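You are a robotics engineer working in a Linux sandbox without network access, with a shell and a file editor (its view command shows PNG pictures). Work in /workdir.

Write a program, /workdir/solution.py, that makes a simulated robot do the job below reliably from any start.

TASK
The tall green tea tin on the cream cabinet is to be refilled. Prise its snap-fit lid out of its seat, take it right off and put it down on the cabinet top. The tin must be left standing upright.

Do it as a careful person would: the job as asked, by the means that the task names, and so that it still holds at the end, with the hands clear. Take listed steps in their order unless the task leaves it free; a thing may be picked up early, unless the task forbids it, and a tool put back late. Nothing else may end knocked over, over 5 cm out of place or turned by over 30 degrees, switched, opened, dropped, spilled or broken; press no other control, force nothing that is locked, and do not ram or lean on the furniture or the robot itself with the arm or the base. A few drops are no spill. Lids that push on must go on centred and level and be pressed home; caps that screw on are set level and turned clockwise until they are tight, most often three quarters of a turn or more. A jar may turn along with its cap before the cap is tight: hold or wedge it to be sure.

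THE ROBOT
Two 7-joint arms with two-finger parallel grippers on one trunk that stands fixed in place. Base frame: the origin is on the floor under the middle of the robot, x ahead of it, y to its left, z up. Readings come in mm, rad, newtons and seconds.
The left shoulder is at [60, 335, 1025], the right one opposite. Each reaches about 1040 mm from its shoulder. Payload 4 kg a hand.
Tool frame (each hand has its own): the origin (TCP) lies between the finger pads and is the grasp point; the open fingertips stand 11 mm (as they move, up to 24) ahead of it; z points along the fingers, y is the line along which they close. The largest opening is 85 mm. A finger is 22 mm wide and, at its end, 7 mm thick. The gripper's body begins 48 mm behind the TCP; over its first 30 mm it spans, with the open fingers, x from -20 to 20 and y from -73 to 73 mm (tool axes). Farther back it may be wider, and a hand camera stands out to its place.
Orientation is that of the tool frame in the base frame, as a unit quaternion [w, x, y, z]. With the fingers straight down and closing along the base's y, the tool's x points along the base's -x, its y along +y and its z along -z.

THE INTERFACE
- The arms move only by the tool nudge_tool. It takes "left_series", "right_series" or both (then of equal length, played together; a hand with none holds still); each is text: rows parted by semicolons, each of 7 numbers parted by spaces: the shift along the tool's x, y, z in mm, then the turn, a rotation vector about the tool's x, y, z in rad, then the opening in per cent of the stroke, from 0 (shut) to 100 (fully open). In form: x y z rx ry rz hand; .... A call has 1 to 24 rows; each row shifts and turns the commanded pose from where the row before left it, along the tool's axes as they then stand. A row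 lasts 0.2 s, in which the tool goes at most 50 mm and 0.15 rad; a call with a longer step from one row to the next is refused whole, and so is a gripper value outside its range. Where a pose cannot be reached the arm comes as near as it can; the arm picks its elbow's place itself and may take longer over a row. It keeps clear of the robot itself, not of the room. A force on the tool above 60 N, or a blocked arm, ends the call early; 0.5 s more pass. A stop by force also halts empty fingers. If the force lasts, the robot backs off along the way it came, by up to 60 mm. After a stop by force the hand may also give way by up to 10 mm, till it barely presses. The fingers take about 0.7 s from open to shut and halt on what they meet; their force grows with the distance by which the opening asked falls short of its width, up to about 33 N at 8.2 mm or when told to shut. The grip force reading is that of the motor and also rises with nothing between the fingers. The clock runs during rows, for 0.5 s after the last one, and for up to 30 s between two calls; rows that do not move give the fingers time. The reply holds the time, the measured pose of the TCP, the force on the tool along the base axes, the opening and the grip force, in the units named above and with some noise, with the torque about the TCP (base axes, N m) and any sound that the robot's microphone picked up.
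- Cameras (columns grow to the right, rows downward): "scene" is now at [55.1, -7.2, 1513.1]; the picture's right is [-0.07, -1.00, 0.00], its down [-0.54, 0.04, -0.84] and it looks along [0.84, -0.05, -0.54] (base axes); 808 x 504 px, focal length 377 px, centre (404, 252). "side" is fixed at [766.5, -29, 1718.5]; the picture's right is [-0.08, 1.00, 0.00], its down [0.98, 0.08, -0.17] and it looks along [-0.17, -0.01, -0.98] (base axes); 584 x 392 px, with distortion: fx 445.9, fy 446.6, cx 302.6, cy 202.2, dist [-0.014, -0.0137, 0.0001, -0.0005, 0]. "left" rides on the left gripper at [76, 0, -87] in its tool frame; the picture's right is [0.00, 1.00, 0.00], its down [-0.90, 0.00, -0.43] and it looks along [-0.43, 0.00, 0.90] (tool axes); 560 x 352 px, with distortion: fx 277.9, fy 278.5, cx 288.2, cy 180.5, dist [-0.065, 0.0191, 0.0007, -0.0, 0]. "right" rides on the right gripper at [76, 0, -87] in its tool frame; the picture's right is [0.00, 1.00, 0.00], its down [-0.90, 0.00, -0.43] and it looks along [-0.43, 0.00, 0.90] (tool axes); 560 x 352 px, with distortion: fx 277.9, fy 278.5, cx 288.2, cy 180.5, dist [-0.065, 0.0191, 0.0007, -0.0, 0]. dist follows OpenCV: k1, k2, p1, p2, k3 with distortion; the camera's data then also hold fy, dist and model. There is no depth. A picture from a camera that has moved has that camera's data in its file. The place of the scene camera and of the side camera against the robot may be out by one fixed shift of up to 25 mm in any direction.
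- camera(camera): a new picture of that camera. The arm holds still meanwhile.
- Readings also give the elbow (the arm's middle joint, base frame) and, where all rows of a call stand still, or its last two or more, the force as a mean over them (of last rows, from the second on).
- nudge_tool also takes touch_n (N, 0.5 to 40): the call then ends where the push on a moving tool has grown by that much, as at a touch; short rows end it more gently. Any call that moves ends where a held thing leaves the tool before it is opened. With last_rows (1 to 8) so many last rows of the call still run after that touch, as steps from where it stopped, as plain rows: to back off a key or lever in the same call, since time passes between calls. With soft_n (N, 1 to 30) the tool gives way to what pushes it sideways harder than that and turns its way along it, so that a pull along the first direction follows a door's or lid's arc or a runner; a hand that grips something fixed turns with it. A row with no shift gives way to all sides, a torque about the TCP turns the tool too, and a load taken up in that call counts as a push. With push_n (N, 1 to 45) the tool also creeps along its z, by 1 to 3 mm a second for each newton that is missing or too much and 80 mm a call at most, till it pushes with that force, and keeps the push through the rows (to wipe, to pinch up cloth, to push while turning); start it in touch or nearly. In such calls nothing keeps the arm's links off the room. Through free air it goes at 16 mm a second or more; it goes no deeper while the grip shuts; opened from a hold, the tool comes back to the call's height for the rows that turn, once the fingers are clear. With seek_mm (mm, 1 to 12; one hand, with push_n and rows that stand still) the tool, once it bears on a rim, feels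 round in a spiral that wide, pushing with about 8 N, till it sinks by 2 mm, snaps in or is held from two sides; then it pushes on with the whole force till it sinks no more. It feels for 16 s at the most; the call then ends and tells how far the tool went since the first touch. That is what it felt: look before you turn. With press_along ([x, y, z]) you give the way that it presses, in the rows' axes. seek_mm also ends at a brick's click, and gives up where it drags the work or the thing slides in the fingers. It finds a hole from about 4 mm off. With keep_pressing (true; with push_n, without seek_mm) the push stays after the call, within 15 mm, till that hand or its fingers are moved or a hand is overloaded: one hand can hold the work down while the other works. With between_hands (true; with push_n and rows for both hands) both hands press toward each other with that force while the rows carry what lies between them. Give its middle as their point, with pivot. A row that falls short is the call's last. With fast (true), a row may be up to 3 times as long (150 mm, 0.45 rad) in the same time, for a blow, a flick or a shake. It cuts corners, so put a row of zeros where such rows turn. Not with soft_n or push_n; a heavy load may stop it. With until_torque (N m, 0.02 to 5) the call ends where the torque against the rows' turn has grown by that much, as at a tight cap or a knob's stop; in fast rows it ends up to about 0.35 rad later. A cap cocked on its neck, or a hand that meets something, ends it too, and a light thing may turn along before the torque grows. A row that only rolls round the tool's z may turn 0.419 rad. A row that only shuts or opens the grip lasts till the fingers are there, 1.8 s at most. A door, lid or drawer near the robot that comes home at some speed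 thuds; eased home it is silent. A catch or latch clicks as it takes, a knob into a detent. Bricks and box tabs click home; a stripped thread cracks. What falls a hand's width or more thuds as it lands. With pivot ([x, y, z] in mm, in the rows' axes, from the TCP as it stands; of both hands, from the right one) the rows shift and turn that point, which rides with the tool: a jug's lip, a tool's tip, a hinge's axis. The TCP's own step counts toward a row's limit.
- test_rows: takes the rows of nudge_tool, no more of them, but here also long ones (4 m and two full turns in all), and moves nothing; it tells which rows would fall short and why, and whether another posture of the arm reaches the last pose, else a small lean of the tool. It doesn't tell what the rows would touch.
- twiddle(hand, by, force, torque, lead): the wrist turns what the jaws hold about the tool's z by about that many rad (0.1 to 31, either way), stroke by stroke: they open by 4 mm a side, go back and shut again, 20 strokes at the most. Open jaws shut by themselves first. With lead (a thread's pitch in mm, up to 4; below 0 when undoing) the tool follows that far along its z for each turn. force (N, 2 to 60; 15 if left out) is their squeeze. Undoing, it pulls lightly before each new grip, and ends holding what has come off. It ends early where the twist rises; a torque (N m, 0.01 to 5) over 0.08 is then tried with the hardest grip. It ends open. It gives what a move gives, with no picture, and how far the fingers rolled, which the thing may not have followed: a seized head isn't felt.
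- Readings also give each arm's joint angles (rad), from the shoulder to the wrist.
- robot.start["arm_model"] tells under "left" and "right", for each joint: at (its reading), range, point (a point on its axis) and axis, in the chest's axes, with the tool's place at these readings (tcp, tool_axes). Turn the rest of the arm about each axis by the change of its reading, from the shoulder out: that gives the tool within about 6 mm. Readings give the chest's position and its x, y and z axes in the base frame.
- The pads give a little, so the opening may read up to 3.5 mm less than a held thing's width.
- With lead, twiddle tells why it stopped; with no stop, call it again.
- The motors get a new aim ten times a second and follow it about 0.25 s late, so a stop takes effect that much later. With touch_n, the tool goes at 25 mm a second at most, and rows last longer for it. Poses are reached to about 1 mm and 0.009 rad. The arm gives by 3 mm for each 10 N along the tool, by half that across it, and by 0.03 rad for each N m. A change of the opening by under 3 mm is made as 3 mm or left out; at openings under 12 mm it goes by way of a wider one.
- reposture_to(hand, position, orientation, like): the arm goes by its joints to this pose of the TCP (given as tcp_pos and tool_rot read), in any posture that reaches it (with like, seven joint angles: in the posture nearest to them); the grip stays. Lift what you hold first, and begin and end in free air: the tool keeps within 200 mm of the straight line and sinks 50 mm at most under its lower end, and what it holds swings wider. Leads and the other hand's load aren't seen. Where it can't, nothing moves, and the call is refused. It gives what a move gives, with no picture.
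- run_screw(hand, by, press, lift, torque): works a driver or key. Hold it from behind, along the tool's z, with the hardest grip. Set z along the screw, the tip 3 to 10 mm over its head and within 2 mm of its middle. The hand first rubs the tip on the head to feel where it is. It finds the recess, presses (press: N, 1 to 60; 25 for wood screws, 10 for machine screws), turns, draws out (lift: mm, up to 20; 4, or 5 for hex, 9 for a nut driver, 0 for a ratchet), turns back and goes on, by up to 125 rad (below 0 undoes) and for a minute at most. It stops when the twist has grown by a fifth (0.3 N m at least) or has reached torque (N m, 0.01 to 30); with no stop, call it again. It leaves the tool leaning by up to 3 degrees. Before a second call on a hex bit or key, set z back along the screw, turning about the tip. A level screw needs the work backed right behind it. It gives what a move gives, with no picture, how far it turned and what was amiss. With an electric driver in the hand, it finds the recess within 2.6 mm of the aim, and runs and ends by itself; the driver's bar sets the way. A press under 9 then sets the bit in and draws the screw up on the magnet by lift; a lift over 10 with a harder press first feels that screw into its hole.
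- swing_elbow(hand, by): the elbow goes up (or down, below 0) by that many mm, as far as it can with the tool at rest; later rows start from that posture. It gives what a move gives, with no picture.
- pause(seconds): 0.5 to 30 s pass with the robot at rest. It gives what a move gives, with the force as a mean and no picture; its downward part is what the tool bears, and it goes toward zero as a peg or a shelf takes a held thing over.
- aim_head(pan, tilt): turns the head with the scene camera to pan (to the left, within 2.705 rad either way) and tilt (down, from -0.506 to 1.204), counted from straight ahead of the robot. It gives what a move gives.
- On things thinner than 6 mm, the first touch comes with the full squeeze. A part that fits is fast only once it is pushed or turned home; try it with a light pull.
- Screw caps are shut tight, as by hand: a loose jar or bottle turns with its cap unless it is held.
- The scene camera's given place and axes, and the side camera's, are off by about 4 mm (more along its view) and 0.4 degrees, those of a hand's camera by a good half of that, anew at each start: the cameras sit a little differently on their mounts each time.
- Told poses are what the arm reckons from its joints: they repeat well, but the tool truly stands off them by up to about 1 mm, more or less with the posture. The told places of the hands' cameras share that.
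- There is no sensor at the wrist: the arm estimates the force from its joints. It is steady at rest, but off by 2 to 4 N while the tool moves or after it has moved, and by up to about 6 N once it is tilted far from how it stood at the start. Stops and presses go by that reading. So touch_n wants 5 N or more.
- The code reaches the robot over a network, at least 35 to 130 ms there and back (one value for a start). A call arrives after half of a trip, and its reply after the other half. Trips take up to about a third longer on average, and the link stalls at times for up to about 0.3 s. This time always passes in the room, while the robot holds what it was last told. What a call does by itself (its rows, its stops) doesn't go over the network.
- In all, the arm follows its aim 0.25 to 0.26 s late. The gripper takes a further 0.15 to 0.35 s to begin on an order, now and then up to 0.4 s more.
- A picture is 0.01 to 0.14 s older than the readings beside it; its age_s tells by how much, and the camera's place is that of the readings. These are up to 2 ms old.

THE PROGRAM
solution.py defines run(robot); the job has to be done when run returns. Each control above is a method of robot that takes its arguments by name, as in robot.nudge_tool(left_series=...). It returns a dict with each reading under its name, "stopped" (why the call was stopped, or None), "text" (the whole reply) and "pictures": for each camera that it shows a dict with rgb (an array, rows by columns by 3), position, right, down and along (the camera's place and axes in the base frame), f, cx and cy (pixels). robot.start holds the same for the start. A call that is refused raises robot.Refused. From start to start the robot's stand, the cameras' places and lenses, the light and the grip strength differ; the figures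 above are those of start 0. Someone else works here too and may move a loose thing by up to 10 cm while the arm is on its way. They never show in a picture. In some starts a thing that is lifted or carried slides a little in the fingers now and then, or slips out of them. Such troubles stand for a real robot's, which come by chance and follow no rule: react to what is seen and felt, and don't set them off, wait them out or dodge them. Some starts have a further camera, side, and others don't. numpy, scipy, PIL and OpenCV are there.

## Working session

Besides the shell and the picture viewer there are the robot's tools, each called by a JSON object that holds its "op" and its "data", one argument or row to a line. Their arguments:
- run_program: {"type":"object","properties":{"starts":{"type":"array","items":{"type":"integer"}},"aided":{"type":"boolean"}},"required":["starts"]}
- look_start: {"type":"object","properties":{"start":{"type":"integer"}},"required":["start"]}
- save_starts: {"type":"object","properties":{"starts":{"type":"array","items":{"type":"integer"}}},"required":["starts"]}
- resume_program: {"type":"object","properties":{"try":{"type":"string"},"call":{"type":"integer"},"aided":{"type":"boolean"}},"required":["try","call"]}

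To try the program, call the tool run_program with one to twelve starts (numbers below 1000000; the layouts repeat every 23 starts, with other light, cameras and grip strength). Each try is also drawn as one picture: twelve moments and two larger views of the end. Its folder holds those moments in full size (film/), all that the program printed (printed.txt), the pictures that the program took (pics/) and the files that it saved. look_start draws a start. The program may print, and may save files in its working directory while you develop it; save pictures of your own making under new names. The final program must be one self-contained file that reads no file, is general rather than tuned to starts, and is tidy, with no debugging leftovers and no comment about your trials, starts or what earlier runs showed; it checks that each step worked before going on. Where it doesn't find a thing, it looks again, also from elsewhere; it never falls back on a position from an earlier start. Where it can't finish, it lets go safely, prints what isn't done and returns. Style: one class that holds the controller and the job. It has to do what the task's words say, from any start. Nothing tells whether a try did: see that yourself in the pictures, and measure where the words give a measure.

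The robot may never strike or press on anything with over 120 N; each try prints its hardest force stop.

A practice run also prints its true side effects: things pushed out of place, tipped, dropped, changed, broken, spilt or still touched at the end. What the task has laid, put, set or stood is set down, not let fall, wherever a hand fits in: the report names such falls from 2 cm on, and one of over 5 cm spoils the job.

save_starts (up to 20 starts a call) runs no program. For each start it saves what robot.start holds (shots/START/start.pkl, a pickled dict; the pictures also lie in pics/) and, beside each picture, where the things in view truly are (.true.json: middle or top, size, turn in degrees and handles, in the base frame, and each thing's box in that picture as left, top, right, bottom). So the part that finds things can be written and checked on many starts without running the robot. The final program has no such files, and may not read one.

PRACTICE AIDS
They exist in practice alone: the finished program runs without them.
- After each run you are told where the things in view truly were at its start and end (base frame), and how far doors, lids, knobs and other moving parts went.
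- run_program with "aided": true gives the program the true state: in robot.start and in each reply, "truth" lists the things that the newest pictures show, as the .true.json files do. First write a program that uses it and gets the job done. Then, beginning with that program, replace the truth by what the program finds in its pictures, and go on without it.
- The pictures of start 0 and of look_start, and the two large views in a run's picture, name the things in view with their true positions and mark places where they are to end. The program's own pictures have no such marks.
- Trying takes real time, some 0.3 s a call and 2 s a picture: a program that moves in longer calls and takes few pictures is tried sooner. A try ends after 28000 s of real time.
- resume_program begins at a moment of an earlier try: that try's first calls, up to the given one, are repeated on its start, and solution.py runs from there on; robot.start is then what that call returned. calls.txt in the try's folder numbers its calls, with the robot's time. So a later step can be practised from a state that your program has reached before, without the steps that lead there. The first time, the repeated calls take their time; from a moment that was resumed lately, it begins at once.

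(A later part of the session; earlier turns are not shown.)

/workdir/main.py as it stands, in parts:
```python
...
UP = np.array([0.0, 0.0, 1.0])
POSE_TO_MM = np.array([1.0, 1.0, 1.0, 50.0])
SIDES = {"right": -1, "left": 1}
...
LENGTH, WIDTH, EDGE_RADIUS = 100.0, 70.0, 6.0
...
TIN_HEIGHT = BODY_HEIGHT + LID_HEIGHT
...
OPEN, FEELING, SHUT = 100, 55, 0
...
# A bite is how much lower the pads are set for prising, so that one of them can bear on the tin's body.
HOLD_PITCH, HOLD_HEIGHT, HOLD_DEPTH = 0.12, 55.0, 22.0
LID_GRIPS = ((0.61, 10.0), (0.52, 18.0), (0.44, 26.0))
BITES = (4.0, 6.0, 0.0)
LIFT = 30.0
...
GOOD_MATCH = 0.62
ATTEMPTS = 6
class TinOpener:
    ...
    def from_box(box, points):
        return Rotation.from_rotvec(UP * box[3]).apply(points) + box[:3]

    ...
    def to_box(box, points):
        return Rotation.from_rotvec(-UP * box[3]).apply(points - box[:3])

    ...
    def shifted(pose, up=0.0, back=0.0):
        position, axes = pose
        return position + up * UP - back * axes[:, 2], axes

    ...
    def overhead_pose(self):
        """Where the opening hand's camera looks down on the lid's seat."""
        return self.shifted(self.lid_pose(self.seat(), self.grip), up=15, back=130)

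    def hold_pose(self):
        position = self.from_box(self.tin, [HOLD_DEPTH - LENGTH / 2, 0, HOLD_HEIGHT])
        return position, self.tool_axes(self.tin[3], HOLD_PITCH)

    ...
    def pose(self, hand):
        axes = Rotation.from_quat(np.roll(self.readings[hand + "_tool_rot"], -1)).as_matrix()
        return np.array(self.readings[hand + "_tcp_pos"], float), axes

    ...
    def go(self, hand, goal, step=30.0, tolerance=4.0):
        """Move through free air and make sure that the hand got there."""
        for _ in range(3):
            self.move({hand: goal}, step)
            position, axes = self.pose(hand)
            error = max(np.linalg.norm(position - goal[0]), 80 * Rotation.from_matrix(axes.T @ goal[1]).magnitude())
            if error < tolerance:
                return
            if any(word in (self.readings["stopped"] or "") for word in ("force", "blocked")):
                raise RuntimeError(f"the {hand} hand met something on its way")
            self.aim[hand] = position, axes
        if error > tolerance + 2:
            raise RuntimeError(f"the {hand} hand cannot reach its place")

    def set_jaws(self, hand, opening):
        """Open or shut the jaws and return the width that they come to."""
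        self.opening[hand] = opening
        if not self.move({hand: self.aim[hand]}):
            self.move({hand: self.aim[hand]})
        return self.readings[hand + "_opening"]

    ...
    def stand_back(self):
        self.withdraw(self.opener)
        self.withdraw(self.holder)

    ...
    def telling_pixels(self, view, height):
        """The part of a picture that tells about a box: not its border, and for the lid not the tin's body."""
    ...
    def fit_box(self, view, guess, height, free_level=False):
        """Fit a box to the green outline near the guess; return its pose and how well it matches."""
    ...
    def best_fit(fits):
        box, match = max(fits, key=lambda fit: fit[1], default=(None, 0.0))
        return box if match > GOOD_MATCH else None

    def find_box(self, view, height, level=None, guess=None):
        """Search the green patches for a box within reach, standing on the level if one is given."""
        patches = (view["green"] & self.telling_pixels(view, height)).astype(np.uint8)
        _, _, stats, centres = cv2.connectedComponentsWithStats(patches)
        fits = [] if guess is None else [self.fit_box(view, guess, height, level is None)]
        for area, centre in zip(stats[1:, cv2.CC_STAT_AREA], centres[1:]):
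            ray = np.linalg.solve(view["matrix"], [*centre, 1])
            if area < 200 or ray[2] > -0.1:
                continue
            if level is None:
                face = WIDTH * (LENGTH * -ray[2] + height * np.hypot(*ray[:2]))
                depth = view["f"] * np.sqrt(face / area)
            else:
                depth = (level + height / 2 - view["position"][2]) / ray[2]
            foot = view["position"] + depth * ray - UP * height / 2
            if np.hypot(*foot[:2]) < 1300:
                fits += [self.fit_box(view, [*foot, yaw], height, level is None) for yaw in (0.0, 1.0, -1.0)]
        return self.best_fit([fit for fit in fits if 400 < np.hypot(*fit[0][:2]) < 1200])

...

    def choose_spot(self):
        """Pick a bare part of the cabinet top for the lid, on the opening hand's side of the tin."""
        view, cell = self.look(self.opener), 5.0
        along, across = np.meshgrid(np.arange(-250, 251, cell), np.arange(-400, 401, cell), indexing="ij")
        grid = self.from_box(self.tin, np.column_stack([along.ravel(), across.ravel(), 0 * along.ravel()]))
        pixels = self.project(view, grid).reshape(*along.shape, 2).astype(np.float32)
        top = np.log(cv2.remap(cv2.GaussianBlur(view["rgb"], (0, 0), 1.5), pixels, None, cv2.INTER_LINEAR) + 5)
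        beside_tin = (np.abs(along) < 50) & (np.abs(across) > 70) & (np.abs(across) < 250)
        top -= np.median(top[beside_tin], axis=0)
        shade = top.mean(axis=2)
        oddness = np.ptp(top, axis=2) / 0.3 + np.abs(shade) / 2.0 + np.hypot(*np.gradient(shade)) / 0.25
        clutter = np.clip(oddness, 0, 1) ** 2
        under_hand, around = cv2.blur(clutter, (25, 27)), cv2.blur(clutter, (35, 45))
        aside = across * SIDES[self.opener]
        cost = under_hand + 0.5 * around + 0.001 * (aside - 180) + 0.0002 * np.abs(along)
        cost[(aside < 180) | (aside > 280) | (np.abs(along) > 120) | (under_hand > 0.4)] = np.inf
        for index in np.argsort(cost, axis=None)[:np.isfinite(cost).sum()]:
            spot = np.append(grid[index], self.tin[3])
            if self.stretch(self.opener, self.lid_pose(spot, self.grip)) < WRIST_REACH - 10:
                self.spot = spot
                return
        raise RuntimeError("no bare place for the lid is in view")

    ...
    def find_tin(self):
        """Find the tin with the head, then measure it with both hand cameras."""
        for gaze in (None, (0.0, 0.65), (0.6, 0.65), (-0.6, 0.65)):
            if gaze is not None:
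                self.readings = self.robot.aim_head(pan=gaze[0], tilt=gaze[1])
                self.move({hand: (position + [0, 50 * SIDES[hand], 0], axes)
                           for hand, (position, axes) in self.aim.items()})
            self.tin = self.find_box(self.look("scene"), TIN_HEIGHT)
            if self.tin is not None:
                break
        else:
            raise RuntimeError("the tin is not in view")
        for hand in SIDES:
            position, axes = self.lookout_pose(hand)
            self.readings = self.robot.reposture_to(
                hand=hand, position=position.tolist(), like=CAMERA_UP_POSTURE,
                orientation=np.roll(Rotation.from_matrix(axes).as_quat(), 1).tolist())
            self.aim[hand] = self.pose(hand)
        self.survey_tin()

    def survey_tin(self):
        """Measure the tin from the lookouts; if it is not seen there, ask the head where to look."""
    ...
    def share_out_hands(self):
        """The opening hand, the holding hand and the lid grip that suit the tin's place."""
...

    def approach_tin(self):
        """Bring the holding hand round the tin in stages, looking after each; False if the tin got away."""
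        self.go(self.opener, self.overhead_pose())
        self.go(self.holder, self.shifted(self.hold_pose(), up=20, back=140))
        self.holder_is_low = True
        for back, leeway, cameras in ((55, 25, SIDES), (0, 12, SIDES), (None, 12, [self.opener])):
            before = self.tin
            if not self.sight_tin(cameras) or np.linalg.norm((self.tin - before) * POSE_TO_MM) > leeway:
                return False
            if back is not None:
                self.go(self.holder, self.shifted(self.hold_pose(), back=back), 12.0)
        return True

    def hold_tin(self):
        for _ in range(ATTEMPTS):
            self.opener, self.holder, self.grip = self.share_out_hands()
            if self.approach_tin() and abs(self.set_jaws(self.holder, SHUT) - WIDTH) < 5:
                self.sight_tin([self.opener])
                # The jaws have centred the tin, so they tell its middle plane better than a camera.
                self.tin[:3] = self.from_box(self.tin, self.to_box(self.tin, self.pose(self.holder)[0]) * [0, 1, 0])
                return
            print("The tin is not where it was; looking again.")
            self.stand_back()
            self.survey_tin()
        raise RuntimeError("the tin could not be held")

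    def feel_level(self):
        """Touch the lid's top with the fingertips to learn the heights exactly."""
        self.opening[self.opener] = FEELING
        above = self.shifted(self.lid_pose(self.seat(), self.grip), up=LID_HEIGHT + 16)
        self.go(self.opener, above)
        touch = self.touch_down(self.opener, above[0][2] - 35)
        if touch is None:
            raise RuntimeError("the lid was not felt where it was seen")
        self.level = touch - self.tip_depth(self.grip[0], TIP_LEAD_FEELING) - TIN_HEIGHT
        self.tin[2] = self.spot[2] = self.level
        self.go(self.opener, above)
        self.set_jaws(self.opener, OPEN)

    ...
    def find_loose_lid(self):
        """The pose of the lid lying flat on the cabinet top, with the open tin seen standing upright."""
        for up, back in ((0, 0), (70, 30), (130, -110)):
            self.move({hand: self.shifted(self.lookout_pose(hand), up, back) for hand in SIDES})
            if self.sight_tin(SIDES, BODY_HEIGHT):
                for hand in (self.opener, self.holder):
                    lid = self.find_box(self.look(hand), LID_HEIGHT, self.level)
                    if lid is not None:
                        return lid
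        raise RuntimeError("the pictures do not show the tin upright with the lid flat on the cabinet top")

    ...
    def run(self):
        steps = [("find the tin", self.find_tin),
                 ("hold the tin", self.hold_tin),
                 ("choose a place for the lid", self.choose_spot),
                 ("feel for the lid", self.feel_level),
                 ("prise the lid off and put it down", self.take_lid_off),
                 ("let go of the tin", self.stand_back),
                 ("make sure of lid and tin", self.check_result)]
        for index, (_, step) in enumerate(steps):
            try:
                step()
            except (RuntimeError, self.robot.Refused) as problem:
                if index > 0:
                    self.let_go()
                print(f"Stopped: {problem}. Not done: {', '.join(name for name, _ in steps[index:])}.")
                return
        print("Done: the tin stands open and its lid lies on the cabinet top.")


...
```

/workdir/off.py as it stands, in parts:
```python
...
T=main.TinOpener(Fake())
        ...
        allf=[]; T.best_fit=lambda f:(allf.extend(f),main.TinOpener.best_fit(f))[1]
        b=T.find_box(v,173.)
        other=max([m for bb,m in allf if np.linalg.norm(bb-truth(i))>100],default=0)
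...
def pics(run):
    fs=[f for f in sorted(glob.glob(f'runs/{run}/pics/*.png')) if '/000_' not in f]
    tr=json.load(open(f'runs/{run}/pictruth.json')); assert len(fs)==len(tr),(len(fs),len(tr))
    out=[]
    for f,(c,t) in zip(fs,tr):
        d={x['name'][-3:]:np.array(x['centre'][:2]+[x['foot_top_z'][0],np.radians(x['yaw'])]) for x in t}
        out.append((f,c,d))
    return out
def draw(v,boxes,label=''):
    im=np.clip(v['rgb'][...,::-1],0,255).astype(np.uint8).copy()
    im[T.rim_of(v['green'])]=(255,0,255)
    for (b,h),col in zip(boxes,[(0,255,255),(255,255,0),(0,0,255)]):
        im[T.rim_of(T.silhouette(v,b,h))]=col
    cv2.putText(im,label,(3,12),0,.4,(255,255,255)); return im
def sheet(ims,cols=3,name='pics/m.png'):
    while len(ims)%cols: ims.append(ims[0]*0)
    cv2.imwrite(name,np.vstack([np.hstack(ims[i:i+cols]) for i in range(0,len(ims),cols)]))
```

View /workdir/pics/m.png

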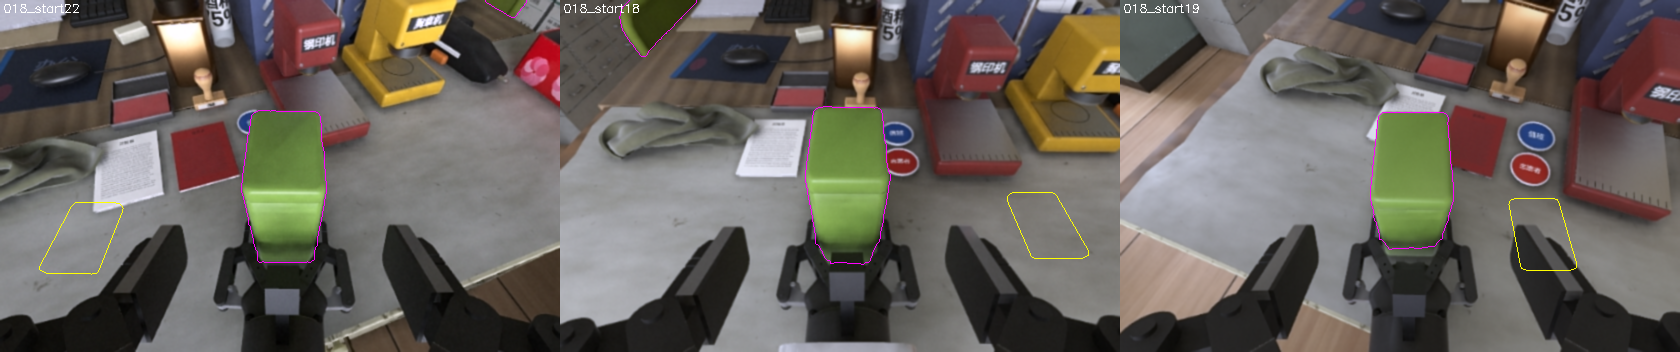

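```bash
cd /workdir && python3 - <<'EOF'
s=open('main.py').read()
def swap(a,b,new):
    global s
    i=s.index(a); j=s.index(b,i); s=s[:i]+new+s[j:]
def rep(a,b):
    global s
    assert a in s,a
    s=s.replace(a,b)
swap('    def find_box(self','    def choose_spot(','''    def find_box(self, view, height, lowest, highest, guess=None):
        """Search the green patches for a box within reach that stands between the two levels."""
        patches = (view["green"] & self.telling_pixels(view, height)).astype(np.uint8)
        _, _, stats, centres = cv2.connectedComponentsWithStats(patches)
        guesses = [] if guess is None else [guess]
        for area, centre in zip(stats[1:, cv2.CC_STAT_AREA], centres[1:]):
            ray = np.linalg.solve(view["matrix"], [*centre, 1])
            if area < 200 or ray[2] > -0.1:
                continue
            base = view["position"] - UP * height / 2
            face = WIDTH * (LENGTH * -ray[2] + height * np.hypot(*ray[:2]))
            level = np.clip(base[2] + ray[2] * view["f"] * np.sqrt(face / area), lowest, highest)
            foot = base + ray * (level - base[2]) / ray[2]
            if np.hypot(*foot[:2]) < 1300:
                guesses += [[*foot[:2], level, yaw] for yaw in (0.0, 1.0, -1.0)]
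        fits = [self.fit_box(view, guess, height, highest > lowest) for guess in guesses]
        return self.best_fit([(box, match) for box, match in fits
                              if 500 < np.hypot(*box[:2]) < 1200 and lowest <= box[2] <= highest])

    def sight_tin(self, cameras, height=TIN_HEIGHT):
        """Bring the tin's pose up to date from new pictures; False unless they agree on where it stands."""
        slack = 80 if self.level is None else 25
        boxes = [self.find_box(self.look(camera), height, self.tin[2] - slack, self.tin[2] + slack, self.tin)
                 for camera in cameras]
        boxes = [box for box in boxes if box is not None]
        if not boxes or np.linalg.norm((boxes[0] - boxes[-1]) * POSE_TO_MM) > 25:
            return False
        self.tin = np.mean(boxes, axis=0)
        if self.level is not None:
            self.tin[2] = self.level
        return True

''')
rep('self.find_box(self.look("scene"), TIN_HEIGHT)','self.find_box(self.look("scene"), TIN_HEIGHT, *WORKTOP_LEVELS)')
rep('LID_HEIGHT, self.level)','LID_HEIGHT, self.level, self.level)')
rep('HOLD_PITCH, HOLD_HEIGHT','WORKTOP_LEVELS = 500.0, 1100.0\nHOLD_PITCH, HOLD_HEIGHT') if False else None
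rep('''BITES = (4.0''','''WORKTOP_LEVELS = (500.0, 1100.0)
BITES = (4.0''')
swap('    def approach_tin(self','    def feel_level(','''    def approach_tin(self):
        """Bring the holding hand round the tin in stages, looking before each; False if the tin got away."""
        self.go(self.opener, self.overhead_pose())
        self.go(self.holder, self.shifted(self.hold_pose(), up=20, back=140))
        self.holder_is_low = True
        for back, leeway in ((55, 25), (0, 12)):
            before = self.tin
            if not self.sight_tin(SIDES) or np.linalg.norm((self.tin - before) * POSE_TO_MM) > leeway:
                return False
            self.go(self.holder, self.shifted(self.hold_pose(), back=back), 12.0)
        return True

    def hold_tin(self):
        """Plan the job for the tin's place and take hold of it; start over if it has been moved meanwhile."""
        for _ in range(ATTEMPTS):
            self.opener, self.holder, self.grip = self.share_out_hands()
            self.choose_spot()
            if self.approach_tin() and abs(self.set_jaws(self.holder, SHUT) - WIDTH) < 5:
                seen, match = self.fit_box(self.look(self.opener), self.tin, TIN_HEIGHT)
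                if match > GOOD_MATCH:
                    self.tin = seen
                # The jaws have centred the tin, so they tell its middle plane better than a camera.
                self.tin[:3] = self.from_box(self.tin, self.to_box(self.tin, self.pose(self.holder)[0]) * [0, 1, 0])
                return
            print("The tin is not where it was; looking again.")
            self.stand_back()
            self.survey_tin()
        raise RuntimeError("the tin could not be held")

''')
rep('''                 ("choose a place for the lid", self.choose_spot),
''','')
rep('''            if any(word in (self.readings["stopped"] or "") for word in ("force", "blocked")):
                raise''','''            pushed = np.linalg.norm(self.readings[hand + "_ft_force"]) > 15
            if pushed or any(word in (self.readings["stopped"] or "") for word in ("force", "blocked")):
                raise''')
open('main.py','w').write(s)
EOF
sed -i 's/T.find_box(v,173.)/T.find_box(v,173.,500,1100)/' off.py
cat > t9.py <<'EOF'
from off import *
ims=[]
def show(run,k):
    f,c,d=pics(run)[k]; v=T.look(f); T.tin=d['tin']+[0,0,3,0]; T.opener=c; T.grip=main.LID_GRIPS[2 if T.tin[0]>940 else 0]
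    look=T.look; T.look=lambda c:v
    try: T.choose_spot(); rel=T.to_box(T.tin,T.spot[:3]).round(0)[:2]; bx=[(T.spot,1.)]
    except RuntimeError: rel='none'; bx=[]
    T.look=look
    return rel,cv2.resize(draw(v,bx,f'{run} {rel}'),None,fx=.75,fy=.75)
for run in sorted(glob.glob('runs/01[0678]_start*')):
    run=run[5:]; P=pics(run)
    ks=[1,2]
    if run in('018_start18','018_start19','018_start22'): ks=[[k for k,p in enumerate(P) if p[1]=='scene'][-1]+j for j in(1,2)]
    R=[show(run,k) for k in ks]; print(run,[str(r[0]) for r in R],end='; ')
    if run in('018_start18','018_start19','018_start22','018_start20','016_start0','017_start15'): ims+=[r[1] for r in R]
sheet(ims,4)
EOF
python3 t9.py
```

```text
010_start10 ['[  45. -180.]', '[ 40. 180.]']; 010_start11 ['[  40. -180.]', '[ 45. 180.]']; 010_start12 ['[  40. -180.]', '[ 50. 180.]']; 010_start13 ['[  40. -180.]', '[ 45. 180.]']; 010_start8 ['[  35. -180.]', '[ 40. 180.]']; 010_start9 ['[  40. -180.]', '[ 45. 180.]']; 016_start0 ['[  40. -180.]', '[ 45. 180.]']; 016_start12 ['[  40. -180.]', '[ 50. 180.]']; 016_start4 ['[  40. -180.]', '[ 40. 180.]']; 016_start6 ['[  35. -180.]', '[ 45. 180.]']; 017_start0 ['[  40. -180.]', '[ 45. 180.]']; 017_start10 ['[  45. -180.]', '[ 40. 180.]']; 017_start14 ['[  40. -180.]', '[ 45. 180.]']; 017_start15 ['[   0. -180.]', '[ 30. 180.]']; 017_start16 ['[  40. -180.]', '[ 40. 180.]']; 017_start17 ['[  45. -180.]', '[ 45. 180.]']; 018_start18 ['[ -45. -180.]', '[-25. 180.]']; 018_start19 ['[ -85. -180.]', '[100. 180.]']; 018_start20 ['[  40. -180.]', '[ 45. 180.]']; 018_start21 ['[  35. -180.]', '[ 45. 180.]']; 018_start22 ['[  30. -180.]', '[-80. 180.]']; 
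```

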